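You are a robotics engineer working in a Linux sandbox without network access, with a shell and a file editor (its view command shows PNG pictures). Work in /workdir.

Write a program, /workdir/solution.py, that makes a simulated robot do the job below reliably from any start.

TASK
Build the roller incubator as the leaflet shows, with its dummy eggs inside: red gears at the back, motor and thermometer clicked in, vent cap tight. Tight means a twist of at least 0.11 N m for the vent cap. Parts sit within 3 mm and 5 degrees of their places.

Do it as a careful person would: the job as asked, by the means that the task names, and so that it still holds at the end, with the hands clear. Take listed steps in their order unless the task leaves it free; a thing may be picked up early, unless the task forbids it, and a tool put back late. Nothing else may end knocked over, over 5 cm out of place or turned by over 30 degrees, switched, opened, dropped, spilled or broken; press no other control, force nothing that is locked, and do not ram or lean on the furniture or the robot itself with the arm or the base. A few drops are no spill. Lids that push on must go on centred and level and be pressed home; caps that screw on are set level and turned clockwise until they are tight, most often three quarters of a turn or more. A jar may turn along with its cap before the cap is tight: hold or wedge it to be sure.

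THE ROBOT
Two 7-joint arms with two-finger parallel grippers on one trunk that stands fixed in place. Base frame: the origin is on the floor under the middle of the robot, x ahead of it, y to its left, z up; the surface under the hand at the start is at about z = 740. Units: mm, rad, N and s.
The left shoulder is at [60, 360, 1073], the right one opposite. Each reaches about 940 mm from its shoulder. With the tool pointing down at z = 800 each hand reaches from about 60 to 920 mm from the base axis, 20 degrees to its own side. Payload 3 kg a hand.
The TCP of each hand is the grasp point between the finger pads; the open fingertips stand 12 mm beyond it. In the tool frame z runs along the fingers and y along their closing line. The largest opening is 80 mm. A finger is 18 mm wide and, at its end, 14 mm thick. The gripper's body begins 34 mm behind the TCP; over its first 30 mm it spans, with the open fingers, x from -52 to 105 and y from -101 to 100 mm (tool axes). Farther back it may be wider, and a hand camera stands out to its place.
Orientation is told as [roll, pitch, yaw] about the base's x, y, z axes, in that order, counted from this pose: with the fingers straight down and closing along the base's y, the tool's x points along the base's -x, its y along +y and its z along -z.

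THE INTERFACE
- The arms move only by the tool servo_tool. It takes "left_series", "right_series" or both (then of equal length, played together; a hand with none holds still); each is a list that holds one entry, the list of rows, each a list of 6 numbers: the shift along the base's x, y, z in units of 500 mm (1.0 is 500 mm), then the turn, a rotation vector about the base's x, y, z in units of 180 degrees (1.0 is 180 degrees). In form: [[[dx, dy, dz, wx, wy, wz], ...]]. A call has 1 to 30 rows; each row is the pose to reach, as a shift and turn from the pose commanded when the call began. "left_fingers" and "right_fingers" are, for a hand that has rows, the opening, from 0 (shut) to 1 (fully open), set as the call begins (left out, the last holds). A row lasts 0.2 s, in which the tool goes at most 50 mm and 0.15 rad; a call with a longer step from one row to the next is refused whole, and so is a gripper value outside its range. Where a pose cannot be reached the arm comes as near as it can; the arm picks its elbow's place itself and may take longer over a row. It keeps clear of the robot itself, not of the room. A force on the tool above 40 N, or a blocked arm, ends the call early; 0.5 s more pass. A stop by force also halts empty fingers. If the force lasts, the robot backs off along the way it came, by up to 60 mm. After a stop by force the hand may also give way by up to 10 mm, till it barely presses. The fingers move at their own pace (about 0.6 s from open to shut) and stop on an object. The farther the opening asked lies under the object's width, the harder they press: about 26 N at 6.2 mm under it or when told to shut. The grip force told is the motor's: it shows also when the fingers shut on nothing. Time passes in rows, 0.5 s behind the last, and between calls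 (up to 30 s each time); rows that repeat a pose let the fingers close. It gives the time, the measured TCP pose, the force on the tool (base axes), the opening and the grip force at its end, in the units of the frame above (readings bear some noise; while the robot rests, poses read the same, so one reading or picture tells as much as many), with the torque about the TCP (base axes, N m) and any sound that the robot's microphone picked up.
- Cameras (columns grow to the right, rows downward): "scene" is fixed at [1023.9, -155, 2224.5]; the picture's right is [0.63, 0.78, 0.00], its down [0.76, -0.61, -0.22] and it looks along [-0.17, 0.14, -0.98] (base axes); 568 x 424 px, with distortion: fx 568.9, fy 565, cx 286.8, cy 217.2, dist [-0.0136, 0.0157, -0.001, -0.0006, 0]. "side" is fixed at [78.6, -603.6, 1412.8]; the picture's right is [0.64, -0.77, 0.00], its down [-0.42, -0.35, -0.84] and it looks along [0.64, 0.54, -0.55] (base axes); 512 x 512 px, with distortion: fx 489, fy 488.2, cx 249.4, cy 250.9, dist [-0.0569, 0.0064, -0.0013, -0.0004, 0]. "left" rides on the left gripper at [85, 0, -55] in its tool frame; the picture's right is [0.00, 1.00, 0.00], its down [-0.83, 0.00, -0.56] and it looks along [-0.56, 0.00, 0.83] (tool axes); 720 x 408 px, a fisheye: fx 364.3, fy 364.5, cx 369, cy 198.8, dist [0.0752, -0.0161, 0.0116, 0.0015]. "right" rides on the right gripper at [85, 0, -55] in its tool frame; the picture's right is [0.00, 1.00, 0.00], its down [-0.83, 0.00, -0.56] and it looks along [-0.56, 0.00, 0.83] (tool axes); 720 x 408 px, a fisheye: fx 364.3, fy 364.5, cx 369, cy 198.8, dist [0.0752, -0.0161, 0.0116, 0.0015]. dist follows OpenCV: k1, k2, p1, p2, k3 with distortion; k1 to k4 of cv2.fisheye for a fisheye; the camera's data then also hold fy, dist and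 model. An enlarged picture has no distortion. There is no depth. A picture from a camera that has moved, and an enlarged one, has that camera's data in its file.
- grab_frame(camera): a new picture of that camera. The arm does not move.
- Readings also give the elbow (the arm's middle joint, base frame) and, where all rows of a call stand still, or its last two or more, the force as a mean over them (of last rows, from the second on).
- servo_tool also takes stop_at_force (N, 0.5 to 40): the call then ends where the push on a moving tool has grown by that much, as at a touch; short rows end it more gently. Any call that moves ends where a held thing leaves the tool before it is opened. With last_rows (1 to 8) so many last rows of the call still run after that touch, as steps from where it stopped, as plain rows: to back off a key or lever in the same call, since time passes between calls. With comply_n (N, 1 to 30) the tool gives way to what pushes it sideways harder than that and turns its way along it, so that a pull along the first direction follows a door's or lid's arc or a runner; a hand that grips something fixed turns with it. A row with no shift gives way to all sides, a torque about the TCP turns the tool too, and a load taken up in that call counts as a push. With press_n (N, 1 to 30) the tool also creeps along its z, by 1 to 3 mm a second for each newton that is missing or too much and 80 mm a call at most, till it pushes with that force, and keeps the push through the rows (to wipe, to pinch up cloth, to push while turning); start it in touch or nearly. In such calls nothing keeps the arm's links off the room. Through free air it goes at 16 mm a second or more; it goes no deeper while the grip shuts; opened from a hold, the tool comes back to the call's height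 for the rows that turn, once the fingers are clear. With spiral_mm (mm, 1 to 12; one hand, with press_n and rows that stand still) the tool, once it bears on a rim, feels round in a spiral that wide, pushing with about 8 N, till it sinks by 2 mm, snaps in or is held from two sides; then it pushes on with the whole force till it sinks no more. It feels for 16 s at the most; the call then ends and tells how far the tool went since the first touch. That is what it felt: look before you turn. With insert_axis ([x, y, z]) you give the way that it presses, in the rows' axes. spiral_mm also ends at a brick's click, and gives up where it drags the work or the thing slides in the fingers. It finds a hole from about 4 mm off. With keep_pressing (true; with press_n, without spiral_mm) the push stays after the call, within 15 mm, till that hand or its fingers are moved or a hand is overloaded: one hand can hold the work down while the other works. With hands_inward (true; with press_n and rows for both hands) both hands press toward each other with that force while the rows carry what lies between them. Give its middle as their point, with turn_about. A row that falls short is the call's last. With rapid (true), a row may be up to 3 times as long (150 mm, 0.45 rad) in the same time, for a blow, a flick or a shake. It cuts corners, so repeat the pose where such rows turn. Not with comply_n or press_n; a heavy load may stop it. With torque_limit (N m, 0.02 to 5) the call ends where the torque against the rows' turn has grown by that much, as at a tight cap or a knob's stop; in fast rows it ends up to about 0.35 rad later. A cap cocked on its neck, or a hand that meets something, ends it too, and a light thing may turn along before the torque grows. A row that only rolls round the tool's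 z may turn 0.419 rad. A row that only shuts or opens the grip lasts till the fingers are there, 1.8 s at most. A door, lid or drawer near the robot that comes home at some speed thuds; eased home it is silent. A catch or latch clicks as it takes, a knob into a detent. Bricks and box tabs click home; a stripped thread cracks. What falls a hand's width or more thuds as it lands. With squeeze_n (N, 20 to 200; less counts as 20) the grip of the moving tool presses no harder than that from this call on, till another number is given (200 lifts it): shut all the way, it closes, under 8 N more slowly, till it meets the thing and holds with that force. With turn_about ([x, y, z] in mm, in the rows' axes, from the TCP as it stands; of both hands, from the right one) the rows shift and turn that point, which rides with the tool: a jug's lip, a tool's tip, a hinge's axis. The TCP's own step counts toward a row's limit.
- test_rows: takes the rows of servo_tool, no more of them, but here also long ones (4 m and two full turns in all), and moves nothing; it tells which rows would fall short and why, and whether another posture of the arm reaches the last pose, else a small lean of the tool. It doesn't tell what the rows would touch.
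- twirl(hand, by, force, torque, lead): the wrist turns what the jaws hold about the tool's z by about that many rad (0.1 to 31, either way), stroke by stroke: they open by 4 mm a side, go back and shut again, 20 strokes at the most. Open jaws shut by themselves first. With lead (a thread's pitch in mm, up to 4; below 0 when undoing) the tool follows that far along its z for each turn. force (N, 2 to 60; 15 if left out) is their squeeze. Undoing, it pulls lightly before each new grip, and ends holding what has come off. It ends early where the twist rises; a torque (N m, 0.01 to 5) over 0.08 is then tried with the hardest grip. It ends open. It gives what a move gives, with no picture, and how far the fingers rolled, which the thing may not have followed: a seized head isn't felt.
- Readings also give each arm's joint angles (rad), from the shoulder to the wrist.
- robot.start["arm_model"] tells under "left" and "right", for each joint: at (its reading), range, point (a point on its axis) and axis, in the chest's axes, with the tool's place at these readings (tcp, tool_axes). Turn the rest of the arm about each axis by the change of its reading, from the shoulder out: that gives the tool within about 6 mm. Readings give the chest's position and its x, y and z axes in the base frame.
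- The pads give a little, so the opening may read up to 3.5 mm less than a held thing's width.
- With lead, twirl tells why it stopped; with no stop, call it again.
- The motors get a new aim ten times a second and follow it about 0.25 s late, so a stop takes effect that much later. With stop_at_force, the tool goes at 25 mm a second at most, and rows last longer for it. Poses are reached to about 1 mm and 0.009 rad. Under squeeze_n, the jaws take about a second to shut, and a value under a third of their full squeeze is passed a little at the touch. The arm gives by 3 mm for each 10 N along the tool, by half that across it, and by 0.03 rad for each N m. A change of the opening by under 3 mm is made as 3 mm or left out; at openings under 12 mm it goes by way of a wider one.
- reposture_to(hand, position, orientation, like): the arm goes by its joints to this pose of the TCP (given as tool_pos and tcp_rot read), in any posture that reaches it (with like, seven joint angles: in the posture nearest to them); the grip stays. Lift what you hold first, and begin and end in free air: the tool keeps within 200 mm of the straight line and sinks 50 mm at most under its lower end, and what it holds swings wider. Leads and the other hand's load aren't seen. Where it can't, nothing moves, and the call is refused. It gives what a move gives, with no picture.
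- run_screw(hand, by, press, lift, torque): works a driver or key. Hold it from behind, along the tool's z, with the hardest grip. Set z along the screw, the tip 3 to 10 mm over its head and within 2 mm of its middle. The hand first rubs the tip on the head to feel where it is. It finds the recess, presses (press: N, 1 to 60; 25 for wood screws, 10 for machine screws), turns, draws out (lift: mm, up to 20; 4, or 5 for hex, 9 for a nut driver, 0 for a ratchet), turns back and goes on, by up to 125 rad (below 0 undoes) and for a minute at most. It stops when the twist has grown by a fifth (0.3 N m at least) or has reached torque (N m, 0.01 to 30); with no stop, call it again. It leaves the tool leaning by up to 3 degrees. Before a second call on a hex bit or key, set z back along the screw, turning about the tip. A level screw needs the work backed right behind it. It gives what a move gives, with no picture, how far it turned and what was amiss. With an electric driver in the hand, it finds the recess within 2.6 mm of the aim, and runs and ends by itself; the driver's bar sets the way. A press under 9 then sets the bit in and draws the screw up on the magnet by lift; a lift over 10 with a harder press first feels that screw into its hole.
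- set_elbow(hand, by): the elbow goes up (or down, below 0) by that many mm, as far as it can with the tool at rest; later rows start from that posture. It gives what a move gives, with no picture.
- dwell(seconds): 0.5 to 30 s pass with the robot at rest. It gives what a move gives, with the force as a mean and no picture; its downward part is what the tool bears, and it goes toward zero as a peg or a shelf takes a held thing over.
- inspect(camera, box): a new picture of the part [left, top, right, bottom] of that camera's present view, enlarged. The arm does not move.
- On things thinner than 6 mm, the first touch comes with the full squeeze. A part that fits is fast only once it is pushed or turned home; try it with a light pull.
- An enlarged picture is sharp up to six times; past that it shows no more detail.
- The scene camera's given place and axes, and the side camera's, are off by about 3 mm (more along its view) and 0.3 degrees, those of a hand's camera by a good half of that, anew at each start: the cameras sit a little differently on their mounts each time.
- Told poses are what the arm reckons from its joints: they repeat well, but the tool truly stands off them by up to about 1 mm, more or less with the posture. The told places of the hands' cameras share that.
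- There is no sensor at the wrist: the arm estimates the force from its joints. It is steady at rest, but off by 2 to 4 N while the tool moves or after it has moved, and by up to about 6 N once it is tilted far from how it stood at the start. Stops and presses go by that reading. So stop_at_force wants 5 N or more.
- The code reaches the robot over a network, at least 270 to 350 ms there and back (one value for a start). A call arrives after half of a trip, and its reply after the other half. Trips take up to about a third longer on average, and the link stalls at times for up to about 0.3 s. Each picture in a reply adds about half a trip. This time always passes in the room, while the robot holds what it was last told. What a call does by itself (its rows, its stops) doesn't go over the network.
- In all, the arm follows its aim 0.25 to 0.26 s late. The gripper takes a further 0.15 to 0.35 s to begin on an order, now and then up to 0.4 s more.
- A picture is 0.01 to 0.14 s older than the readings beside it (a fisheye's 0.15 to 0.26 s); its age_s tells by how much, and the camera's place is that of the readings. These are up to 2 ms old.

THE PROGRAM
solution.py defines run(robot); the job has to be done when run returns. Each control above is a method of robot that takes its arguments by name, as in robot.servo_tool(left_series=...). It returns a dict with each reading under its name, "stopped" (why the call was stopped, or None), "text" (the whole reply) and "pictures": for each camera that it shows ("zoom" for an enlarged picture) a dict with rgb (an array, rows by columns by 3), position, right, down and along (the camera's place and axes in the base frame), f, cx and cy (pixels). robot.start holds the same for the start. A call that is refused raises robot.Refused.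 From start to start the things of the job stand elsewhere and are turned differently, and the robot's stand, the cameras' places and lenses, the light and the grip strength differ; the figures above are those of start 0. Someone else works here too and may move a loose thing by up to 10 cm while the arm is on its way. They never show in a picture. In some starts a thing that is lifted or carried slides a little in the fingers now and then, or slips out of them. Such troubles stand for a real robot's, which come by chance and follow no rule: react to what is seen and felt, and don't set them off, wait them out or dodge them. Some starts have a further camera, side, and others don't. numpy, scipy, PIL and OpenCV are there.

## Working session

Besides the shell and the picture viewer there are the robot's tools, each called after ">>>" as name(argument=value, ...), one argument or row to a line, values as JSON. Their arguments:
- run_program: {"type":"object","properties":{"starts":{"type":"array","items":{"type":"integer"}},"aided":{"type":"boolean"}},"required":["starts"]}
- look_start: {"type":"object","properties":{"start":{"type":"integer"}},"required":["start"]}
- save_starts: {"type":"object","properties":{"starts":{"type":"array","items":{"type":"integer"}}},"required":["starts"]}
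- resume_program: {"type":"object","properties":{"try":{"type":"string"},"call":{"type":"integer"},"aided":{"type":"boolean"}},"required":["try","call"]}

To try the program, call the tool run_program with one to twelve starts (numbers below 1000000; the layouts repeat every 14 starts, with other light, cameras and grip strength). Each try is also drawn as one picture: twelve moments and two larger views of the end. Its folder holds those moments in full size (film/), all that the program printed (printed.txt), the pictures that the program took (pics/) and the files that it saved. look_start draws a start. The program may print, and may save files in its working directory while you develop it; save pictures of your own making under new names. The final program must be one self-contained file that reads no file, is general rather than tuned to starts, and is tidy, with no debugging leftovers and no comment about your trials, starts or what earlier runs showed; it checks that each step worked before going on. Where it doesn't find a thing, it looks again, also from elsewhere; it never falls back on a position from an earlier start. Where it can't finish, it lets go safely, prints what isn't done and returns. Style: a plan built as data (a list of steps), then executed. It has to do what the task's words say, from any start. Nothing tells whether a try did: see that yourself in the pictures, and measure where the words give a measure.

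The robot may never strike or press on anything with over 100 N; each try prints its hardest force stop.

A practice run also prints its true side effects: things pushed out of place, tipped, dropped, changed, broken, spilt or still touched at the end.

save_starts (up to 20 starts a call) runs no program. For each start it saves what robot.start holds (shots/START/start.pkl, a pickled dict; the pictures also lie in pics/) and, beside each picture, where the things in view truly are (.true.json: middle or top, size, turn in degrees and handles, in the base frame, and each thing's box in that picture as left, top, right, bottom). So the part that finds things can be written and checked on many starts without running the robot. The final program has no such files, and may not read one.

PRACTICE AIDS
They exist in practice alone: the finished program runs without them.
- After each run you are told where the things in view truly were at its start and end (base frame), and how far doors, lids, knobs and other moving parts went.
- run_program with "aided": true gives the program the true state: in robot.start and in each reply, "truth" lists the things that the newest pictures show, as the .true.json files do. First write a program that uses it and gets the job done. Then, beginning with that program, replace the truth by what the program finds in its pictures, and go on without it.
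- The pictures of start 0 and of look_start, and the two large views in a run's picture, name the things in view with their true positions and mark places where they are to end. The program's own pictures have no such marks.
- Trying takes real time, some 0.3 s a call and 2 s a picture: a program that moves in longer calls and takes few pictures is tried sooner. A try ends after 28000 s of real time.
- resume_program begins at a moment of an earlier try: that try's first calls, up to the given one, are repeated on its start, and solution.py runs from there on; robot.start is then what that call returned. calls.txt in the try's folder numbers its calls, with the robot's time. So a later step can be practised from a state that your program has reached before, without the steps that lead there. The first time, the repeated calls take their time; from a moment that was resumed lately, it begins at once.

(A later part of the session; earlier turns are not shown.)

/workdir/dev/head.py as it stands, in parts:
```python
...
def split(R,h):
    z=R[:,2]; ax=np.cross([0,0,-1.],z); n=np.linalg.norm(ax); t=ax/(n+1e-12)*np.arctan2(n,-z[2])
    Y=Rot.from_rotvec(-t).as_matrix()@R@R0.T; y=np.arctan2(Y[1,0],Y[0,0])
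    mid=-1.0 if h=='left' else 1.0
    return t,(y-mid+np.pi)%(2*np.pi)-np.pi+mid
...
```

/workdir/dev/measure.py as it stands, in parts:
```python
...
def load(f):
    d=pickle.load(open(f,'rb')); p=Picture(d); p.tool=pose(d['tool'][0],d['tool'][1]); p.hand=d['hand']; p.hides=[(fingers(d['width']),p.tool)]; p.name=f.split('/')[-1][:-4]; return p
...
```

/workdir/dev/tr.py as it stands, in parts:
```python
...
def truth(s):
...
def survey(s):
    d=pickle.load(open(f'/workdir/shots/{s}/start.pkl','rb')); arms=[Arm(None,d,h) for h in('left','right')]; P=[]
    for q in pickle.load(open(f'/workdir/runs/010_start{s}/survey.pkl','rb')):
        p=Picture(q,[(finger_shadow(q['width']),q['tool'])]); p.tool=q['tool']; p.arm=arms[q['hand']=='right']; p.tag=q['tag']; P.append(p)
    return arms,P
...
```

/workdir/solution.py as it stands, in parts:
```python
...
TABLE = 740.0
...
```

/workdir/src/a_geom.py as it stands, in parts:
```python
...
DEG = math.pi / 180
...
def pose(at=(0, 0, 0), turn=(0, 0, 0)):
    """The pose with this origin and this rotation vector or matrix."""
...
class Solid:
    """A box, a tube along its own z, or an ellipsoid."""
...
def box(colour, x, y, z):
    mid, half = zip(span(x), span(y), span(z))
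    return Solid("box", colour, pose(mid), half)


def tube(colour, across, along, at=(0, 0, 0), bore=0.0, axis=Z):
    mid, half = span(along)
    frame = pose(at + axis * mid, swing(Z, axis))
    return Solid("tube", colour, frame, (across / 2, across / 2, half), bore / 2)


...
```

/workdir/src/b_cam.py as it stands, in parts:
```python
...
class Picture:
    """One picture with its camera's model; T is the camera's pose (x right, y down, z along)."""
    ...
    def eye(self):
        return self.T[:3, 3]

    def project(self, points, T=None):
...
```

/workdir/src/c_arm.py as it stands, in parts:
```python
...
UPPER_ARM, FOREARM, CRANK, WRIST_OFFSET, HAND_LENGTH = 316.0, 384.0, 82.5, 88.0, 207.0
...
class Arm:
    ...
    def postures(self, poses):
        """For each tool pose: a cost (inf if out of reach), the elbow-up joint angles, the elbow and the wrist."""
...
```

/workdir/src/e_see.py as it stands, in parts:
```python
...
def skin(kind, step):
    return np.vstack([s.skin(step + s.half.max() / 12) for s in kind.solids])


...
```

```bash
cd /workdir; cat src/e_see.py dev/tr.py dev/t_survey.py; cat /tmp/t3.py; cat dev/build.sh
```

```text
# ---------------------------------------------------------------- finding things in pictures

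ON_TABLE = (8, 8, 0.02, 1e-4, 1e-4, 0.15)
ANYHOW = (3, 3, 2, 0.03, 0.03, 0.1)
CELL = 2.0

Sighting = namedtuple("Sighting", "score T")


def finger_shadow(width):
    """What a hand hides from its own camera."""
    solids = [box("hidden", 40, 200, (-60, -33))]
    for s in (-1, 1):
        solids += [box("hidden", 21, (s * (width / 2 - 0.5), s * (width / 2 + 16)), (-8, 13.5)),
                   box("hidden", 23, (s * (width / 2 + 5), s * (width / 2 + 22)), (-16, -6)),
                   box("hidden", 24, (s * (width / 2 + 10), s * (width / 2 + 29)), (-36, -14))]
    return solids


def skin(kind, step):
    return np.vstack([s.skin(step + s.half.max() / 12) for s in kind.solids])


def middle(kind, T):
    return apply(T, kind.solids[0].frame[:3, 3])


def grid(low, high, cell, z=0.0):
    x, y = np.meshgrid(np.arange(low[0], high[0], cell), np.arange(low[1], high[1], cell), indexing="ij")
    return np.stack([x, y, np.full(x.shape, float(z))], -1)


def top_view(solids, T, points):
    """Height (-inf beside it) and colour of a shape, seen from above at these points."""
    eye = T[:3, 3] * [1, 1, 0] + Z * 1e5
    rays = unit(points.reshape(-1, 3) * [1, 1, 0] - eye)
    depth, _, colour = cast([(solids, T)], eye, rays)
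    return (eye[2] + depth * rays[:, 2]).reshape(points.shape[:-1]), colour.reshape(points.shape[:-1])


def template(kind, rest):
    """Sample points of a resting shape as (colour, weight, points); the last entry is the ring round it."""
    corners = apply(rest, skin(kind, 10))
    points = grid(corners.min(0) - 9, corners.max(0) + 9, 1.0)
    points[..., 2], colours = top_view(kind.solids, rest, points)

    def some(mask, count):
        found = points[mask]
        return found[np.random.default_rng(0).permutation(len(found))[:count]]

    samples = []
    for colour in sorted(set(colours.ravel()) & set(COLOURS), key=lambda c: -np.sum(colours == c)):
        patch = (colours == colour).astype(np.uint8)
        rim = cv2.erode(patch, np.ones((3, 3), np.uint8)) > cv2.erode(patch, np.ones((17, 17), np.uint8))
        if rim.sum() > 10:
            samples.append((colour, math.sqrt(min(patch.sum(), 600)), some(rim, 12 if patch.sum() < 600 else 36)))
    outside = cv2.distanceTransform((colours == "").astype(np.uint8), cv2.DIST_L2, 3)
    points[..., 2] = np.median(samples[0][2][:, 2])
    return samples + [("round " + samples[0][0], 25.0, some((outside > 3) & (outside < 7), 36))]


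class Overhead:
    """The colours of a stretch of the table at any height, each spot from the picture that sees it best."""

    def __init__(self, pictures, low, high):
        self.pictures, self.floor = pictures, grid(low, high, CELL, TABLE)
        self.tints, self.layers = {}, {}

    def tint(self, z):
        if z not in self.tints:
            points = self.floor + Z * z
            tint, nearest = np.full(points.shape, np.nan, np.float32), np.full(points.shape[:2], np.inf)
            for picture in self.pictures:
                far = np.linalg.norm((points - picture.eye) * [1, 1, 0.5], axis=-1)
                uv = picture.project(points)
                better = (far < nearest) & picture.shows(uv)
                tint[better], nearest[better] = picture.sample(uv, picture.tint)[better], far[better]
            self.tints[z] = tint
        return self.tints[z]

    def layer(self, colour, z):
        z = 6 * round(z / 6)
        if (colour, z) not in self.layers:
            like = likeness(colour.split()[-1], self.tint(z))
            if colour.startswith("round"):
                like = (1 - like) * (0.6 + 0.4 * likeness("table", self.tint(z)))
                like = np.fmax(like, self.layer(colour, 0)) if z > 0 else like
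            self.layers[colour, z] = np.nan_to_num(like, nan=0.4)
        return self.layers[colour, z]

    def candidates(self, kind, rest):
        """Rough poses at which the colours suit a shape that rests like this."""
        samples = template(kind, rest)
        radius = max(np.hypot(*points[:, :2].T).max() for _, _, points in samples)
        pad, (nx, ny) = int(radius / CELL) + 2, self.floor.shape[:2]
        layers = {(colour, z): np.pad(self.layer(colour, z), pad, constant_values=0.4)
                  for colour, _, points in samples for z in np.unique(6 * np.round(points[:, 2] / 6))}
        upright = abs(rest[2, 2]) > 0.99
        sweep = 2 * math.pi / (len(kind.turns) if upright else 1)
        found = []
        for yaw in np.arange(0, sweep, sweep if sweep < 1 else np.clip(5 / radius, 4 * DEG, 10 * DEG)):
            score = 0
            for colour, weight, points in samples:
                cells = np.round(apply(pose(turn=Z * yaw), points) / CELL).astype(int) + pad
                total = sum(layers[colour, 6 * round(z / 6)][i:i + nx, j:j + ny] for (i, j, _), z in zip(cells, points[:, 2]))
                score = score + np.log(total / len(points) + 0.1) * np.float32(weight / sum(s[1] for s in samples))
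            peaks = (score > math.log(0.55)) & (score == cv2.dilate(score, np.ones((15, 15), np.uint8)))
            found += [Sighting(math.exp(score[i, j]), pose(self.floor[i, j], Z * yaw) @ rest) for i, j in np.argwhere(peaks)[:200]]
        return found


def difference(kind, A, B):
    """Distance and angle between two poses of a shape, its symmetries aside."""
    far = np.linalg.norm(middle(kind, A) - middle(kind, B))
    if kind.turns is ANY_TURN or kind in (EGG, ROLLER):
        axis = Z if kind.turns is ANY_TURN else X
        return far, math.acos(min(1, max((A @ turn)[:3, :3] @ axis @ B[:3, :3] @ axis for turn in kind.turns[:2])))
    return far, min(gap(A @ turn, B)[1] for turn in kind.turns)


def distinct(kind, found, count, allowed=lambda T: True):
    """The best few sightings that differ from one another."""
    kept = []
    for sighting in sorted(found, key=lambda s: -s.score):
        if all(np.any(np.greater(difference(kind, sighting.T, s.T), (12, 0.6))) for s in kept) and allowed(sighting.T):
            kept.append(sighting)
        if len(kept) == count:
            break
    return kept


def overlaps(kind, T, others):
    """Whether a shape at T would stick in one of the others."""
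    points = apply(T, kind.solids[0].skin(12)) * 0.8 + middle(kind, T) * 0.2
    return any(solid.distance(apply(inv(at), points)).min() < -2 for solids, at in others
               if np.linalg.norm(at[:3, 3] - T[:3, 3]) < 300 for solid in solids if solid.colour != "clear")


def refine(pictures, kind, T, spread=ON_TABLE, others=(), frame=None, coarse=3.0):
    """The pose near T that suits the pictures' edges best; it may vary by `spread` in the axes of `frame`."""
    frame = pose(middle(kind, T)) if frame is None else frame

    def moved(x):
        return frame @ pose(x[:3], x[3:]) @ inv(frame) @ T

    widths = np.geomspace(coarse, 0.35, 3 + int(coarse))
    step = 1.5 + kind.solids[0].half.max() / 40
    x, share = fit_edges(pictures, kind.solids, lambda x, p: (moved(x), p.T), spread, widths, step, others)
    return Sighting(math.sqrt(share * agreement(pictures, kind, moved(x), others)), moved(x))


def agreement(pictures, kind, T, others=()):
    """How well the pictures show the colours of a shape at T, from 0 to 1."""
    points, seen, fits = apply(T, skin(kind, 2)), 0.0, {}
    for picture in pictures:
        rays, uv = unit(points - picture.eye), picture.project(points)
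        depth, normal, colours = cast([(kind.solids, T)], picture.eye, rays)
        facing = depth > np.linalg.norm(points - picture.eye, axis=1) - 1
        shown = facing & picture.shows(uv) & (cast(others, picture.eye, rays)[0] > depth - 1)
        seen = max(seen, shown.sum() / max(facing.sum(), 1))
        for colour in sorted(set(colours[shown]) & set(COLOURS)):
            mine = shown & (colours == colour)
            tint = picture.sample(uv[mine], picture.tint)
            like = likeness(colour, tint)
            if colour in ("steel", "black", "clear"):
                mirroring = (np.abs(normal[mine, 2]) < 0.7) & (tint[:, 2] < (-0.5 if colour == "black" else 1))
                like = np.maximum(like, likeness("table", tint) * mirroring)
            fits.setdefault(colour, []).extend(like)
    if not fits:
        return 0.0
    means, weights = zip(*[(np.mean(like) * 0.9 + 0.1, math.sqrt(min(len(like), 80))) for like in fits.values()])
    return min(1, seen / 0.35) * math.exp(np.average(np.log(means), weights=weights))


def best_views(pictures, kind, T, count=3):
    """The nearest few pictures that show a shape at T."""
    points = apply(T, skin(kind, 12))
    return sorted(pictures, key=lambda p: np.linalg.norm(p.eye - T[:3, 3]) / (p.shows(p.project(points)).mean() + 0.01))[:count]


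def sightings(view, kind, others=(), rests=None, count=6, spread=ON_TABLE):
    """Where a shape may be in an overhead view, the likeliest first."""
    rough = [s for rest in rests or kind.rests for s in view.candidates(kind, rest)]
    found = [refine(best_views(view.pictures, kind, T), kind, T, spread, others)
             for _, T in distinct(kind, rough, count, lambda T: not overlaps(kind, T, others))]
    return distinct(kind, found, count)


def loaded(kind):
    """A holder whose seats may or may not be taken."""
    load = [Solid(s.kind, "hidden", seat @ s.frame, s.half + 2) for part, seat in kind.seats for s in part.solids[:1]]
    return Kind(kind.name, kind.solids + load, kind.rests, kind.turns)


def calibrate(arms, pictures, base):
    """Fit the base's pose together with how each hand's camera sits on its mount."""
    def model(x, picture):
        k = 3 + 6 * arms.index(picture.arm)
        return base @ pose((x[0], x[1], 0), Z * x[2]), picture.arm.camera(picture, x[k:k + 6])

    spread = [5, 5, 0.05] + [0.4, 0.4, 0.4, 0.0008, 0.0008, 0.0008] * 2
    x, share = fit_edges(pictures, BASE.solids, model, spread, (4, 3, 2, 1.4, 1, 0.7, 0.5, 0.4), 5.0)
    arms[0].mount, arms[1].mount = x[3:9], x[9:]
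    for picture in pictures:
        picture.T = model(x, picture)[1]
    return Sighting(share, model(x, pictures[0])[0])
import json,pickle,glob,time,sys
exec(''.join(open(f).read() for f in sorted(glob.glob('/workdir/src/[a-f]*.py'))))
np.set_printoptions(precision=2,suppress=True,linewidth=200)
def true_things(t):
    out=[]
    for o in t:
        c=np.array(o['centre'],float); y=o['yaw']*DEG; n=o['name']; tl=o.get('tilt',0); g=np.r_[c[:2],TABLE]
        if 'pan' in n: out.append((PAN,pose(g,Z*(y+math.pi/2))))
        if 'pot' in n: out.append((POT,pose(g)))
        if 'bar' in n: out.append((BAR,pose(g,Z*(y+math.pi/2))))
        if 'dummy' in n: out.append((EGG,pose(c,Z*(y+math.pi/2))))
        if 'roller' in n and 'rack' not in n: out.append((ROLLER,pose(c,Z*(y+math.pi/2))))
        if 'cover' in n: out.append((COVER,pose(g,Z*(y+math.pi/2))))
        if 'motor' in n: out.append((MOTOR,pose(g,Z*(y+math.pi/2))@lying(17,X*90*DEG,24)))
        if 'vent cap' in n: out.append((CAP,pose(g)))
        if 'stem' in n and tl>170: out.append((THERMOMETER,pose(g)@THERMOMETER.rests[0]))
        if 'stand' in n: out.append((STAND,pose(g)))
    return out
def truth(s):
    seen={}
    for f in glob.glob(f'/workdir/shots/{s%14}/pics/*.true.json')+glob.glob(f'/workdir/shots/{s%14+14}/pics/*.true.json'):
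        t=json.load(open(f)); t=t if isinstance(t,list) else t['things']
        for o in t: seen[(o['name'],tuple(np.round(np.array(o['centre'])/4)))]=o
    out=[]
    for o in seen.values():
        if not any(q['name']==o['name'] and np.linalg.norm(np.subtract(q['centre'],o['centre']))<8 for q in out): out.append(o)
    return out
def survey(s):
    d=pickle.load(open(f'/workdir/shots/{s}/start.pkl','rb')); arms=[Arm(None,d,h) for h in('left','right')]; P=[]
    for q in pickle.load(open(f'/workdir/runs/010_start{s}/survey.pkl','rb')):
        p=Picture(q,[(finger_shadow(q['width']),q['tool'])]); p.tool=q['tool']; p.arm=arms[q['hand']=='right']; p.tag=q['tag']; P.append(p)
    return arms,P
def draw(p,bodies,k=2,step=2,cols=((255,0,255),(0,255,255),(0,255,0))):
    im=cv2.resize(p.rgb[:,:,::-1],None,fx=k,fy=k,interpolation=cv2.INTER_CUBIC)
    for i,(S,T) in enumerate(bodies):
        e=outline(p,S,T,step,[b for b in bodies if b[1] is not T])
        for u,v in p.project(apply(T,e.points)): cv2.circle(im,(int(((u+.5)*k-.5)*16),int(((v+.5)*k-.5)*16)),12,cols[0],-1,cv2.LINE_AA,4)
    return im

import pickle
def run(robot):
    rd=dict(robot.start); arms=[Arm(robot,rd,n) for n in('left','right')]; saved=[]
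    def look(a,tag):
        d=robot.grab_frame(camera=a.name)['pictures'][a.name]
        saved.append(dict(d,tool=a.T,hand=a.name,width=a.width,tag=tag))
        return Picture(d,[(finger_shadow(a.width),a.T)])
    def park(a): a.go(tool_pose([480,a.side*400,1100]))
    P=[]
    for a in arms:
        for x,y in((690,400),(660,200)):
            a.go(tool_pose([x,a.side*y,1080],0,10*DEG),opening=80 if y>300 else 0); P.append(look(a,'survey'))
        park(a)
    B=sightings(P[1::2],BASE,(650,-150),(880,300),count=1)[0]; print(B.score,B.T[:3,3])
    c=apply(B.T,Z*50)
    for a in arms:
        az=math.atan2(*(c-a.shoulder)[1::-1])
        for yaw,dist in((-55,300),(0,220),(55,300)):
            for pitch in(5,-5,-15,-25,-35):
                T=tool_pose((0,0,0),az+yaw*DEG,pitch*DEG); T[:3,3]=c-apply(T,CAMERA_AT+CAMERA_ALONG*dist)
                if a.reaches(T) and T[2,3]>880: break
            print(a.name,yaw,pitch,T[:3,3].round())
            a.go(T,opening=80); look(a,'base')
        park(a)
    pickle.dump(saved,open('survey.pkl','wb'))
exec(open('/workdir/dev/tr.py').read())
cal=pickle.load(open('/workdir/dev/cal.pkl','rb'))
for s in map(int,[a for a in sys.argv[1:] if a.isdigit()]):
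    arms,P=survey(s)
    for a,m in zip(arms,cal[s][1]): a.mount=m
    for p in P: p.T=p.arm.camera(p,p.arm.mount)
    th=true_things(truth(s)); known=[(BASE.solids,cal[s][0])]; V=Overhead(P,(520,-620),(1080,660)); at={}; line=''
    for kind,n in[(COVER,1),(PAN,1),(POT,1),(CAP,1),(BAR,2),(RACK,1),(ROLLER,4),(CRADLE,1),(EGG,3),(MOTOR,1),(STAND,1),(THERMOMETER,1)]:
        t=time.time()
        if kind in(ROLLER,EGG):
            H=RACK if kind is ROLLER else CRADLE
            S=[refine(best_views(P,kind,at[H]@T),kind,at[H]@T@R,(1,1,.02,1e-4,1e-4,.02),known,coarse=1.5) for _,T in H.seats for R in HALF_TURN]
            S=distinct(kind,S,8)
        else: S=sightings(V,loaded(kind) if kind in(RACK,CRADLE) else kind,known)
        txt=''
        for i,x in enumerate(S[:n+1]):
            e=[difference(kind,x.T,T) for k,T in th if k is kind]; e=min(e) if e else(-1,0)
            txt+=f' {x.score:.2f}'+(f'({x.T[0,3]:.0f},{x.T[1,3]:.0f})' if not 0<=e[0]<40 else f'e{e[0]:.1f},{e[1]/DEG:.0f}')+(' #' if i==n-1 else '')
        known+=[(kind.solids,x.T) for x in S[:n]]
        if S: at[kind]=S[0].T
        line+=f'\n  {kind.name[-6:]:7s}{time.time()-t:.1f}s'*(kind in(COVER,BAR,ROLLER,EGG,STAND))+f' || {kind.name[-4:]}'*(kind not in(COVER,BAR,ROLLER,EGG,STAND))+txt
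    print(s,line)
    cv2.imwrite(f'/tmp/o{s}.png',np.vstack([np.hstack([draw(P[i],known,1.3,3) for i in r]) for r in((2,3),(1,0))]))
#!/bin/bash
# build.sh [extra files]: solution.py from src/*.py plus extras
cd /workdir; cat src/*.py "$@" > solution.py; python3 -m py_compile solution.py && wc -l solution.py
```

View /workdir/start0/pics/000_side.png

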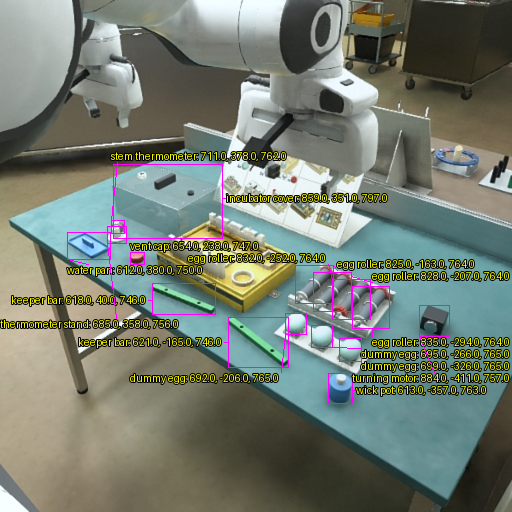

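```bash
cd /workdir; ls /tmp/o*.png; ls runs/010_start0 runs/010_start0/pics; python3 - <<'E'
exec(open('/workdir/dev/tr.py').read())
for s in range(14):
    t=truth(s)
    print(s,' | '.join(f"{o['name'].split()[-1][:5]} {o['centre'][0]:.0f},{o['centre'][1]:.0f}"+(f" y{o['yaw']:.0f}" if any(k in o['name'] for k in('cover','motor','bar','pan','rack','cradle')) else '')+(f" t{o['tilt']:.0f}" if o.get('tilt',0)>5 else '') for o in t if not any(k in o['name'] for k in('dummy','leaflet')) and not('roller' in o['name'] and 'rack' not in o['name'])))
E
```

```text
/tmp/o0.png
/tmp/o1.png
/tmp/o11.png
/tmp/o2.png
/tmp/o4.png
/tmp/o5.png
/tmp/o8.png
/tmp/o9.png
runs/010_start0:
calls.txt
film
film.png
pics
printed.txt
solution.py
survey.pkl

runs/010_start0/pics:
000_left.json
000_left.png
000_right.json
000_right.png
000_scene.json
000_scene.png
000_side.json
000_side.png
002_left.json
002_left.png
004_left.json
004_left.png
008_right.json
008_right.png
010_right.json
010_right.png
015_left.json
015_left.png
017_left.json
017_left.png
020_left.json
020_left.png
024_right.json
024_right.png
026_right.json
026_right.png
029_right.json
029_right.png
0 pan 612,380 y-91 | pot 613,-357 | bar 618,40 y-81 | bar 621,-165 y-98 | cover 859,351 y-86 | motor 884,-411 y-173 t90 | cap 654,238 | therm 711,378 t93 | stand 685,358 | cradl 695,-266 y-87
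1 pan 613,425 y-90 | pot 695,-488 | bar 856,306 y1 | bar 623,-65 y-86 | cover 790,451 y-180 | motor 722,-378 y163 t90 | cap 910,153 | therm 585,203 t93 | stand 643,249 | cradl 694,-213 y-88
2 pan 661,509 y-172 | pot 557,-79 | bar 620,149 y-102 | bar 624,-34 y-98 | cover 884,418 y-20 | motor 919,-384 y150 t90 | cap 765,251 | therm 564,337 t180 | cradl 700,-189 y-85
3 pan 737,455 y-175 | pot 755,-357 | bar 615,186 y92 | bar 620,-215 y-97 | cover 950,484 y178 | motor 943,-373 y43 t90 | cap 751,319 | therm 626,335 t180 | stand 683,372 | cradl 700,-194 y-87
4 pan 646,497 y54 | pot 579,-205 | bar 652,80 y91 | bar 602,53 y-95 | cover 827,371 y-95 | motor 770,-447 y-136 t90 | cap 629,220 | therm 673,362 t180 | cradl 676,-259 y-74
5 pan 762,543 y-99 | pot 664,-393 | bar 609,222 y91 | bar 586,30 y114 | cover 964,448 y138 | motor 781,-450 y-5 t90 | cap 676,228 | therm 786,270 t180 | stand 683,322 | cradl 703,-230 y-90
6 pan 629,450 y-11 | pot 680,-405 | bar 893,177 y-59 | bar 620,-231 y75 | cover 933,382 y-177 | motor 771,-426 y151 t90 | cap 678,214 | therm 722,339 t180 | stand 683,322 | cradl 696,-265 y-92
7 pan 695,492 y-59 | pot 645,-301 | bar 597,371 y-91 | bar 607,-148 y-111 | cover 930,507 y22 | motor 662,-382 y-135 t90 | cap 614,128 | therm 766,348 t180 | cradl 697,-159 y-94 | stand 683,372
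8 pan 709,533 y180 | pot 733,-329 | bar 596,195 y-83 | bar 637,82 y91 | cover 915,536 y-1 | motor 860,-358 y132 t90 | cap 740,331 | therm 635,373 t180 | stand 683,422 | cradl 667,-151 y-87
9 pan 666,369 y67 | pot 702,-491 | bar 588,60 y79 | bar 646,-229 y-88 | cover 836,384 y-91 | motor 854,-473 y158 t90 | cap 585,238 | therm 736,250 t180 | stand 682,253
10 pan 646,499 y138 | pot 723,-485 | bar 617,157 y-104 | bar 636,-66 y126 | cover 835,379 y-82 | motor 854,-387 y132 t90 | cap 605,277 | therm 580,356 t180 | cradl 673,-244 y-85
11 pan 649,465 y47 | pot 917,-483 | bar 623,32 y-107 | bar 577,-212 y86 | cover 834,301 y-92 | motor 807,-468 y-7 t90 | cap 690,157 | therm 579,303 t180 | stand 683,272
12 pan 672,513 y38 | pot 708,-460 | bar 614,82 y-98 | bar 642,-105 y89 | cover 860,375 y-91 | motor 825,-509 y-152 t90 | cap 657,204 | therm 613,419 t180 | stand 683,322
13 pan 675,448 y-37 | pot 853,-461 | bar 642,148 y-99 | bar 600,-93 y-85 | cover 895,422 y-174 | motor 724,-463 y-53 t90 | cap 596,259 | therm 594,293 t180 | cradl 680,-234 y-89 | stand 683,322
```

View /tmp/o1.png

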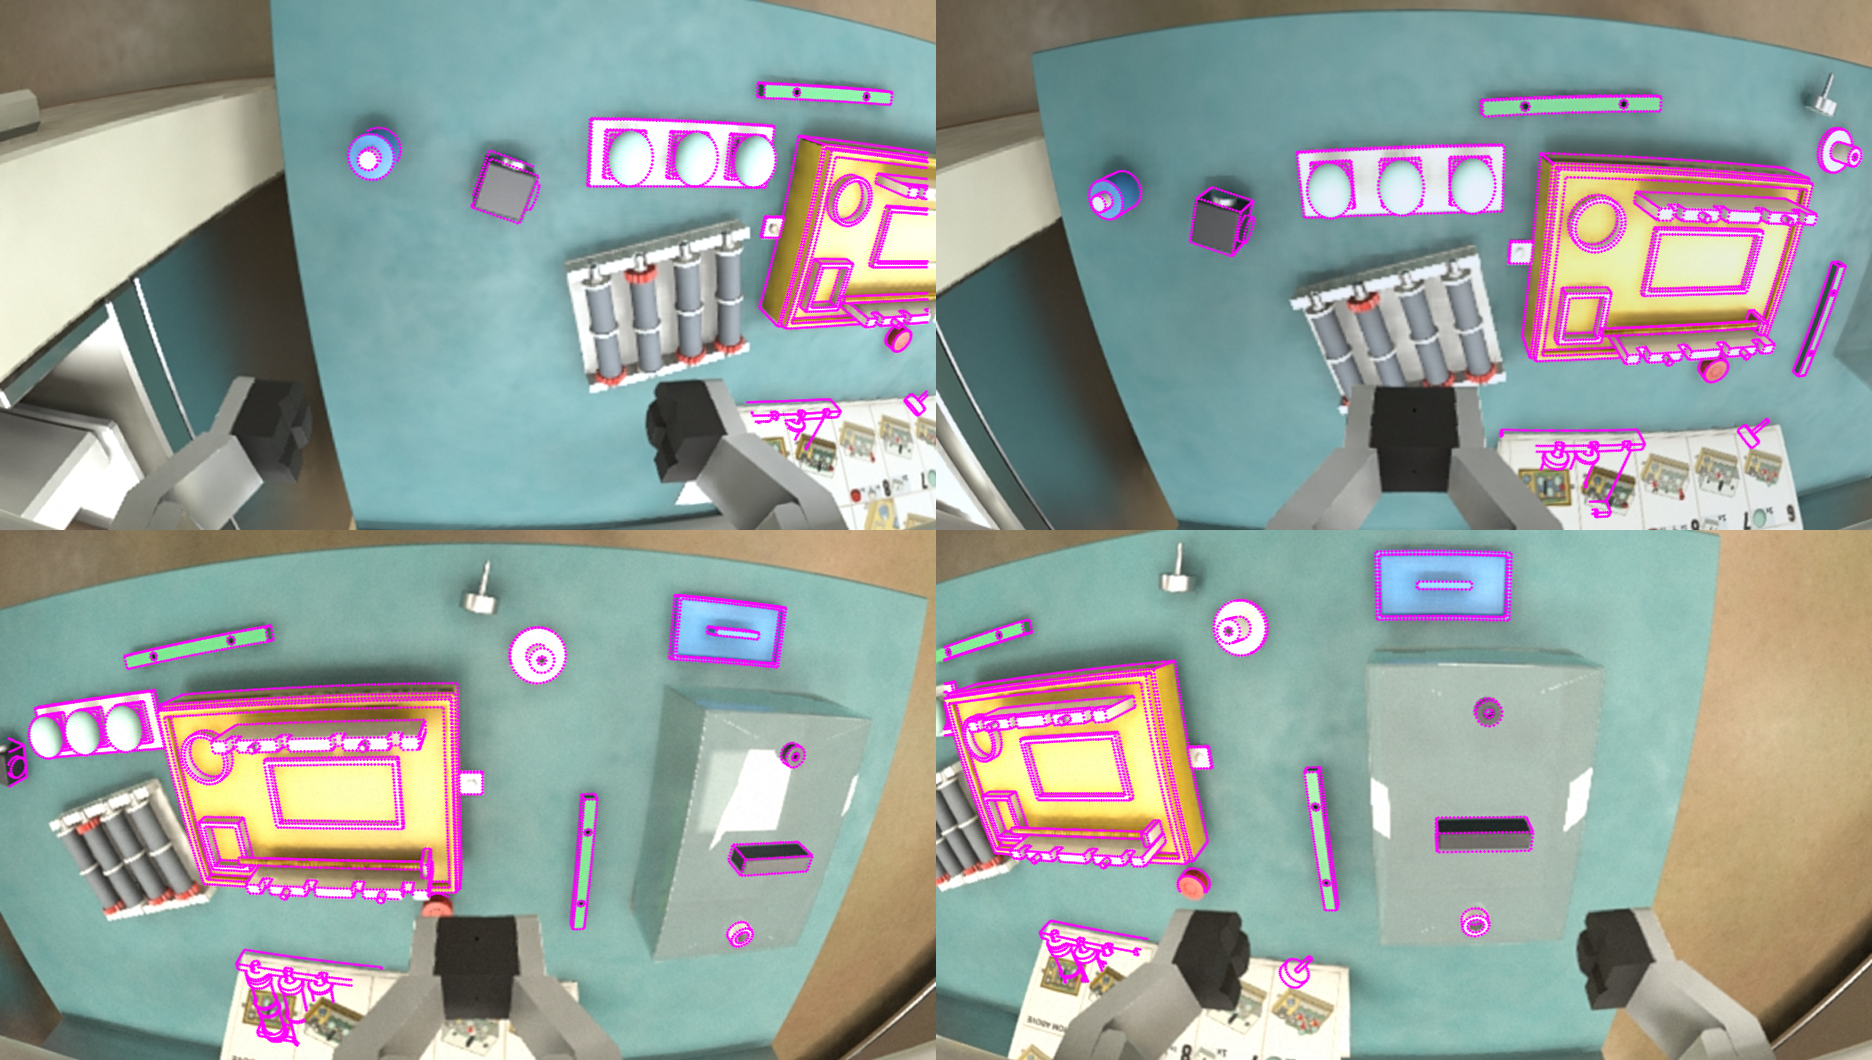

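```bash
cd /workdir; ls runs/00[3-7]*/ | head -80; cat runs/010_start1/printed.txt | cut -c1-200 | head -30; python3 -c "
import json
t=json.load(open('shots/1/pics/'+[f for f in __import__('os').listdir('shots/1/pics') if 'scene.true' in f][0]))
t=t if isinstance(t,list) else t['things']
for o in t: print({k:v for k,v in o.items() if k!='box'})
"
```

```text
runs/003_start12/:
calls.txt
film
film.png
leaf_r.pkl
leaf_r.png
leaf_scene.pkl
leaf_scene.png
leaf_z0.pkl
leaf_z0.png
leaf_z1.pkl
leaf_z1.png
leaf_z2.pkl
leaf_z2.png
leaf_z3.pkl
leaf_z3.png
leaf_z4.pkl
leaf_z4.png
leaf_z5.pkl
leaf_z5.png
pics
printed.txt
solution.py

runs/004_start12/:
calls.txt
film
film.png
leaf.png
p1.png
p10.png
p2.png
p3.png
p4.png
p5.png
p6.png
p7.png
p8.png
p9.png
pics
printed.txt
solution.py

runs/005_start12/:
bar0.pkl
bar0.png
bar1.pkl
bar1.png
base0.pkl
base0.png
base1.pkl
base1.png
base2.pkl
base2.png
base3.pkl
base3.png
base4.pkl
base4.png
base5.pkl
base5.png
base6.pkl
base6.png
calls.txt
cap0.pkl
cap0.png
cap1.pkl
cap1.png
cover0.pkl
cover0.png
cover1.pkl
cover1.png
egg0.pkl
egg0.png
egg1.pkl
egg1.png
egg2.pkl
egg2.png
film
film.png
motor0.pkl
0.6985643851482988 [764.5918538   44.77714856 738.7814286 ]
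left -55 5 [752. 109. 989.]
left 0 5 [740.  56. 919.]
left 55 5 [708.  11. 989.]
right -55 5 [705.  73. 989.]
right 0 -5 [722.  20. 912.]
right 55 5 [759. -21. 989.]
{'name': 'water pan', 'centre': [613.0, 425.0, 750.0], 'size': [110.0, 56.0, 21.0], 'yaw': -90.0, 'tilt': 0, 'foot_top_z': [740.0, 761.0]}
{'name': 'wick pot', 'centre': [695.0, -488.0, 763.0], 'size': [38.0, 38.0, 46.0], 'yaw': 97.0, 'tilt': 0, 'foot_top_z': [740.0, 786.0]}
{'name': 'egg roller', 'centre': [832.0, -149.0, 764.0], 'size': [30.0, 30.0, 146.0], 'yaw': -75.0, 'tilt': 90, 'foot_top_z': [747.0, 781.0]}
{'name': 'egg roller', 'centre': [843.0, -191.0, 764.0], 'size': [30.0, 30.0, 146.0], 'yaw': -75.0, 'tilt': 90, 'foot_top_z': [747.0, 781.0]}
{'name': 'egg roller', 'centre': [855.0, -235.0, 764.0], 'size': [30.0, 30.0, 146.0], 'yaw': -75.0, 'tilt': 90, 'foot_top_z': [747.0, 781.0]}
{'name': 'egg roller', 'centre': [866.0, -276.0, 764.0], 'size': [30.0, 30.0, 146.0], 'yaw': -75.0, 'tilt': 90, 'foot_top_z': [747.0, 781.0]}
{'name': 'keeper bar', 'centre': [856.0, 306.0, 746.0], 'size': [160.0, 13.0, 12.0], 'yaw': 1.0, 'tilt': 0, 'foot_top_z': [740.0, 752.0]}
{'name': 'keeper bar', 'centre': [623.0, -65.0, 746.0], 'size': [160.0, 13.0, 12.0], 'yaw': -86.0, 'tilt': 0, 'foot_top_z': [740.0, 752.0]}
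{'name': 'dummy egg', 'centre': [692.0, -153.0, 765.0], 'size': [38.0, 38.0, 48.0], 'yaw': -88.0, 'tilt': 90, 'foot_top_z': [746.0, 784.0]}
{'name': 'dummy egg', 'centre': [694.0, -213.0, 765.0], 'size': [38.0, 38.0, 48.0], 'yaw': -88.0, 'tilt': 90, 'foot_top_z': [746.0, 784.0]}
{'name': 'dummy egg', 'centre': [695.0, -273.0, 765.0], 'size': [38.0, 38.0, 48.0], 'yaw': -88.0, 'tilt': 90, 'foot_top_z': [746.0, 784.0]}
{'name': 'incubator cover', 'centre': [790.0, 451.0, 797.0], 'size': [250.0, 170.0, 114.0], 'yaw': -180.0, 'tilt': 0, 'foot_top_z': [740.0, 854.0]}
{'name': 'turning motor', 'centre': [722.0, -378.0, 757.0], 'size': [34.0, 44.0, 48.0], 'yaw': 163.0, 'tilt': 90, 'foot_top_z': [740.0, 774.0]}
{'name': 'vent cap', 'centre': [910.0, 153.0, 747.0], 'size': [33.0, 33.0, 15.0], 'yaw': -115.0, 'tilt': 0, 'foot_top_z': [740.0, 755.0]}
{'name': 'stem thermometer', 'centre': [585.0, 203.0, 756.0], 'size': [32.0, 32.0, 41.0], 'yaw': -151.0, 'tilt': 93, 'foot_top_z': [739.0, 774.0]}
{'name': 'thermometer stand', 'centre': [643.0, 249.0, 756.0], 'size': [48.0, 48.0, 32.0], 'yaw': -106.0, 'tilt': 0, 'foot_top_z': [740.0, 772.0]}
```

View /workdir/runs/004_start12/leaf.png

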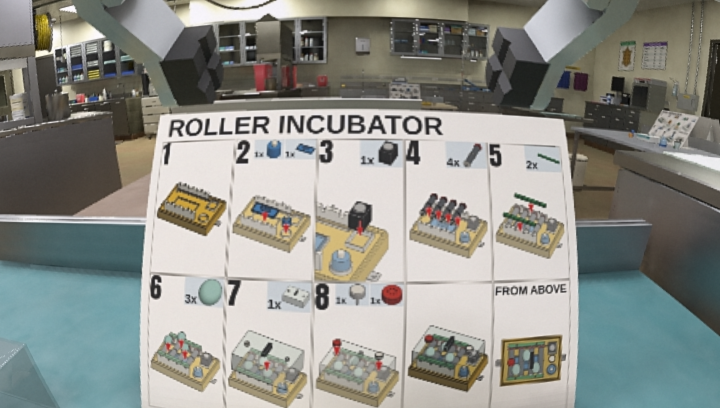

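```bash
cd /workdir; cat dev/sheet.py; ls runs/005_start12 runs/006_start12 runs/007_start12 | tr '\n' ' '; cat dev/t_drag.py
```

```text
import sys,cv2,numpy as np
out=sys.argv[1]; cols=int(sys.argv[2]); size=int(sys.argv[3]); fs=sys.argv[4:]
I=[]
for f in fs:
    i=cv2.imread(f); s=size/max(i.shape[:2]); i=cv2.resize(i,None,fx=s,fy=s,interpolation=cv2.INTER_AREA if s<1 else cv2.INTER_CUBIC)
    cv2.putText(i,f.split('/')[-1][:-4],(4,16),0,0.55,(0,255,255),1); I.append(i)
H=max(i.shape[0] for i in I); W=max(i.shape[1] for i in I)
I=[np.pad(i,((0,H-i.shape[0]),(0,W-i.shape[1]),(0,0))) for i in I]
while len(I)%cols: I.append(I[0]*0)
cv2.imwrite(out,np.vstack([np.hstack(I[i:i+cols]) for i in range(0,len(I),cols)]))
runs/005_start12: bar0.pkl bar0.png bar1.pkl bar1.png base0.pkl base0.png base1.pkl base1.png base2.pkl base2.png base3.pkl base3.png base4.pkl base4.png base5.pkl base5.png base6.pkl base6.png calls.txt cap0.pkl cap0.png cap1.pkl cap1.png cover0.pkl cover0.png cover1.pkl cover1.png egg0.pkl egg0.png egg1.pkl egg1.png egg2.pkl egg2.png film film.png motor0.pkl motor0.png motor1.pkl motor1.png motor2.pkl motor2.png pan0.pkl pan0.png pan1.pkl pan1.png pics pot0.pkl pot0.png pot1.pkl pot1.png pot2.pkl pot2.png printed.txt roll0.pkl roll0.png roll1.pkl roll1.png roll2.pkl roll2.png solution.py stand0.pkl stand0.png stand1.pkl stand1.png therm0.pkl therm0.png therm1.pkl therm1.png  runs/006_start12: above.pkl above.png bar0.pkl bar0.png bar1.pkl bar1.png bar2.pkl bar2.png calls.txt cap0.pkl cap0.png cap1.pkl cap1.png cap2.pkl cap2.png cover0.pkl cover0.png cover1.pkl cover1.png cover2.pkl cover2.png film film.png fing0.pkl fing0.png fing1.pkl fing1.png fing2.pkl fing2.png fing3.pkl fing3.png fing4.pkl fing4.png grommet0.pkl grommet0.png grommet1.pkl grommet1.png grommet2.pkl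 grommet2.png hand0.pkl hand0.png hand1.pkl hand1.png hand2.pkl hand2.png handle0.pkl handle0.png handle1.pkl handle1.png handle2.pkl handle2.png leaf.pkl leaf.png neck0.pkl neck0.png neck1.pkl neck1.png neck2.pkl neck2.png own0.pkl own0.png own40.pkl own40.png pan0.pkl pan0.png pan1.pkl pan1.png pan2.pkl pan2.png pics printed.txt solution.py stand0.pkl stand0.png stand1.pkl stand1.png stand2.pkl stand2.png therm0.pkl therm0.png therm1.pkl therm1.png therm2.pkl therm2.png  runs/007_start12: c0.pkl c0.png c1.pkl c1.png c2.pkl c2.png c3.pkl c3.png calls.txt film film.png notch.pkl notch.png pics printed.txt rim.pkl rim.png ring.pkl ring.png sock.pkl sock.png solution.py 
import pickle
np.set_printoptions(precision=2,suppress=True,linewidth=200)
def truth(r,name):
    return [(t['centre'],t['yaw'],t['tilt']) for t in r['truth'] if name in t['name']]
def run(robot):
    rd=dict(robot.start); L,R=Arm(robot,rd,'left'),Arm(robot,rd,'right'); T0=robot.start
    def log(a,tag,T,r=None):
        c,q,_,_=a.postures(T[None])
        print(tag,a.name,'err',a.T[:3,3]-T[:3,3],rotvec(a.T@inv(T))/DEG,'F',a.reading('force'),'w',a.width,rd['stopped'],'\n     q',a.reading('joint angles'),'mine',q[0],c)
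    def show(name): print('   TRUTH',name,truth(robot.grab_frame(camera='scene'),name))
    for a in (L,R):
        T=tool_pose([630,a.side*280,1146],0,14*DEG); a.go(T,opening=0); log(a,'survey',T)
        r=robot.grab_frame(camera=a.name); print([k for k in r])
    for P in ([700,100,900],[730,60,880],[730,60,870],[730.6,60.6,870]):
        T=tool_pose(P,0.2)
        for i in range(3): L.move(T); log(L,'acc',T)
    def drag(a,name,top,off,pitch,by,press):
        c=np.array(truth(T0,name)[0][0]); out=unit((c-a.shoulder)*[1,1,0]); yaw=math.atan2(out[1],out[0])
        drop=12*math.cos(pitch)+9*abs(math.sin(pitch))
        T=tool_pose([*(c+off)[:2],top+drop],yaw,pitch)
        a.go(shifted(T,Z*120),shifted(T,Z*15),opening=0); log(a,'over',shifted(T,Z*15))
        r=a.move(shifted(T,-Z*6),stop_at_force=6); log(a,'touch',T)
        E=shifted(a.T,np.array(by)-Z*press)
        r=a.move(shifted(a.T,-Z*press),E,pace=8); log(a,'drag',E)
        a.move(shifted(a.T,Z*60)); a.go(tool_pose([500,a.side*450,1100])); show(name)
    drag(R,'motor',774,[-12,0,0],-42*DEG,[-50,0,0],1)
    drag(L,'cover',830,[-45,0,0],-35*DEG,[-50,0,0],1)
    drag(L,'bar',752,[0,0,0],0,[-30,0,0],1)
    print(robot.test_rows(left_series=[[[0,0,0.01,0,0,0]]])['text'])
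```

```bash
cd /workdir; export OMP_NUM_THREADS=1 OPENBLAS_NUM_THREADS=1; cat > /tmp/f1.py <<'E'
exec(open('/workdir/dev/tr.py').read())
arms,P=survey(1)
d=pickle.load(open('/workdir/shots/1/start.pkl','rb'))
S=[Picture(d['pictures'][k]) for k in ('right','scene')]
ims=[]
for p in (P[2],P[3],S[0],S[1]):
    im=p.rgb[:,:,::-1].copy()
    for (y,z,c) in((-580,740,(255,0,255)),(-620,900,(0,0,255)),(-660,900,(0,255,0)),(-620,1000,(255,0,0))):
        for u,v in p.project(np.array([[x,y,z] for x in range(400,1100,15)])):
            if abs(u)<2000 and abs(v)<2000: cv2.circle(im,(int(u),int(v)),1,c,-1)
    ims.append(cv2.copyMakeBorder(im,0,424-im.shape[0],0,720-im.shape[1],0))
cv2.imwrite('/tmp/f1.png',np.vstack([np.hstack(ims[:2]),np.hstack(ims[2:])]))
E
python3 /tmp/f1.py
```

```text
(no output)
```

View /tmp/f1.png

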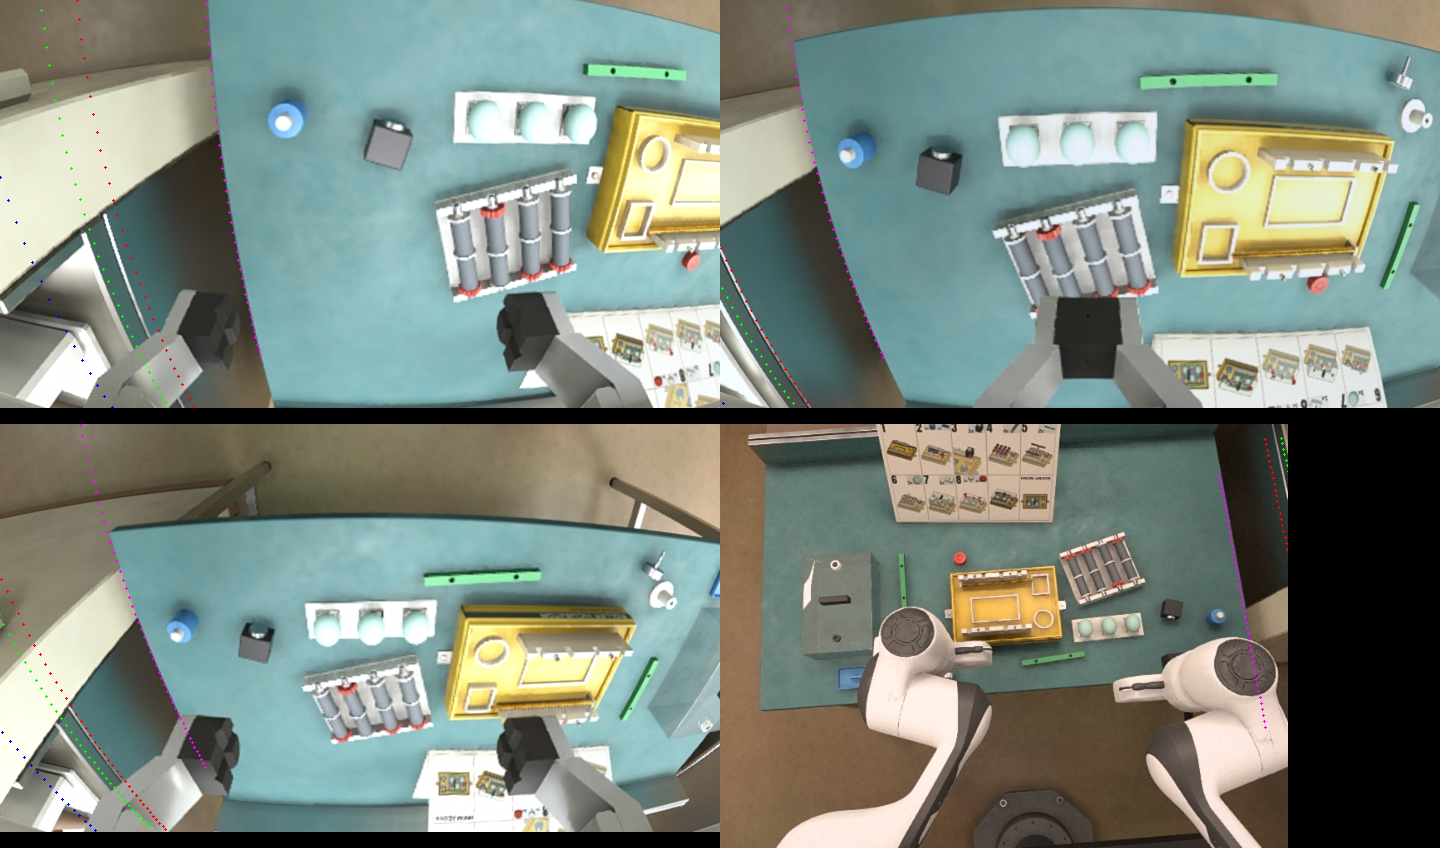

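```bash
cd /workdir; export OMP_NUM_THREADS=1 OPENBLAS_NUM_THREADS=1; cat > src/f_plan.py <<'E'


# ---------------------------------------------------------------- room to move, and routes

MAP_LOW, MAP_HIGH = np.array([300, -780]), np.array([1150, 820])
TALL = TABLE + 280
STEEPEST = 57 * DEG
HAND = np.vstack([s.skin(12) for s in (
    box("white", 42, 202, (-50, -34)), box("white", 60, 202, (-100, -50)), box("black", (-52, -27), 34, (-84, -44)),
    box("white", (30, 87), 26, (-95, -70)), Solid("box", "black", pose((91.5, 0, -64.5), Y * -34 * DEG), (13, 13, 12)),
    tube("white", 88, (-140, -105)))])

# How far each finger opens beyond the thing, how much room it wants beside it (mm), and what that costs.
OPENINGS = ((10, 6, 0.0), (5, 3, 0.4), (2.5, 2, 1.2))

Hop = namedtuple("Hop", "cost arm grip pick pick_opening put put_opening last")


def finger_points(width, play=0.0):
    """Points on the fingers in the tool's frame, as they sweep from this width outward by `play`."""
    rings = ((12, 9, 14), (3, 9, 14), (-6, 9, 14), (-12, 10.5, 18), (-18, 10.5, 22), (-24, 10.5, 26), (-34, 10.5, 26))
    return np.array([(x, s * (width / 2 + y), z) for z, half, thick in rings for s in (-1, 1)
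                     for x in (-half, 0, half) for y in np.linspace(0, thick + play, 4)])


def spread_over(poses, points):
    """These points of a frame, at each of the poses."""
    return points @ poses[:, :3, :3].transpose(0, 2, 1) + poses[:, None, :3, 3]


class Relief:
    """How high things stand over each square millimetre; `ground` is nan where there is open air."""

    def __init__(self, ground, things):
        self.height, self.grown = np.nan_to_num(ground, nan=TABLE), {}
        for thing in things:
            (i, j), patch = thing.patch()
            part = self.height[i:i + patch.shape[0], j:j + patch.shape[1]]
            np.maximum(part, patch[:part.shape[0], :part.shape[1]], out=part)
        bare = (self.height <= TABLE) & ~np.isnan(ground)
        self.room = cv2.distanceTransform(bare.astype(np.uint8), cv2.DIST_L2, 5)

    @staticmethod
    def cells(points):
        cells = np.clip(np.round(points[..., :2] - MAP_LOW), 0, MAP_HIGH - MAP_LOW - 1).astype(int)
        return cells[..., 0], cells[..., 1]

    def clearance(self, poses, points, margin):
        """For each pose: how far its lowest point stays above all that lies within `margin` beside it."""
        if margin not in self.grown:
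            shape = cv2.MORPH_ELLIPSE if margin < 8 else cv2.MORPH_RECT
            self.grown[margin] = cv2.dilate(self.height, cv2.getStructuringElement(shape, (2 * margin + 1,) * 2))
        least = [np.zeros(0)]
        for start in range(0, len(poses), 500):
            at = spread_over(poses[start:start + 500], points)
            least.append((at[..., 2] - self.grown[margin][self.cells(at)]).min(1))
        return np.concatenate(least)

    def effort(self, arm, tools):
        """The cost of each tool pose for this arm; inf where it can't reach or more than its fingers would touch."""
        cost, angles, elbow, wrist = arm.postures(tools)
        cost = cost + 0.1 * np.abs(angles[:, 6]) + (1 + tools[:, 2, 2]) * 3
        fit = np.flatnonzero(np.isfinite(cost))
        for joint in (tools[:, :3, 3] - HAND_LENGTH * tools[:, :3, 2], wrist, (2 * wrist + elbow) / 3):
            fit = fit[self.clearance(tools[:1] * 0 + np.eye(4), joint[fit][None], 45, each=True) > 75] if len(fit) else fit
        fit = fit[self.clearance(tools[fit], HAND, 5) > 3]
        cost[np.setdiff1d(np.arange(len(tools)), fit)] = np.inf
        cost[fit] += 0.8 * (self.clearance(tools[fit], HAND, 14) < 5)
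        return cost
E
python3 - <<'E'
print()
E
```

```text
(no output)
```

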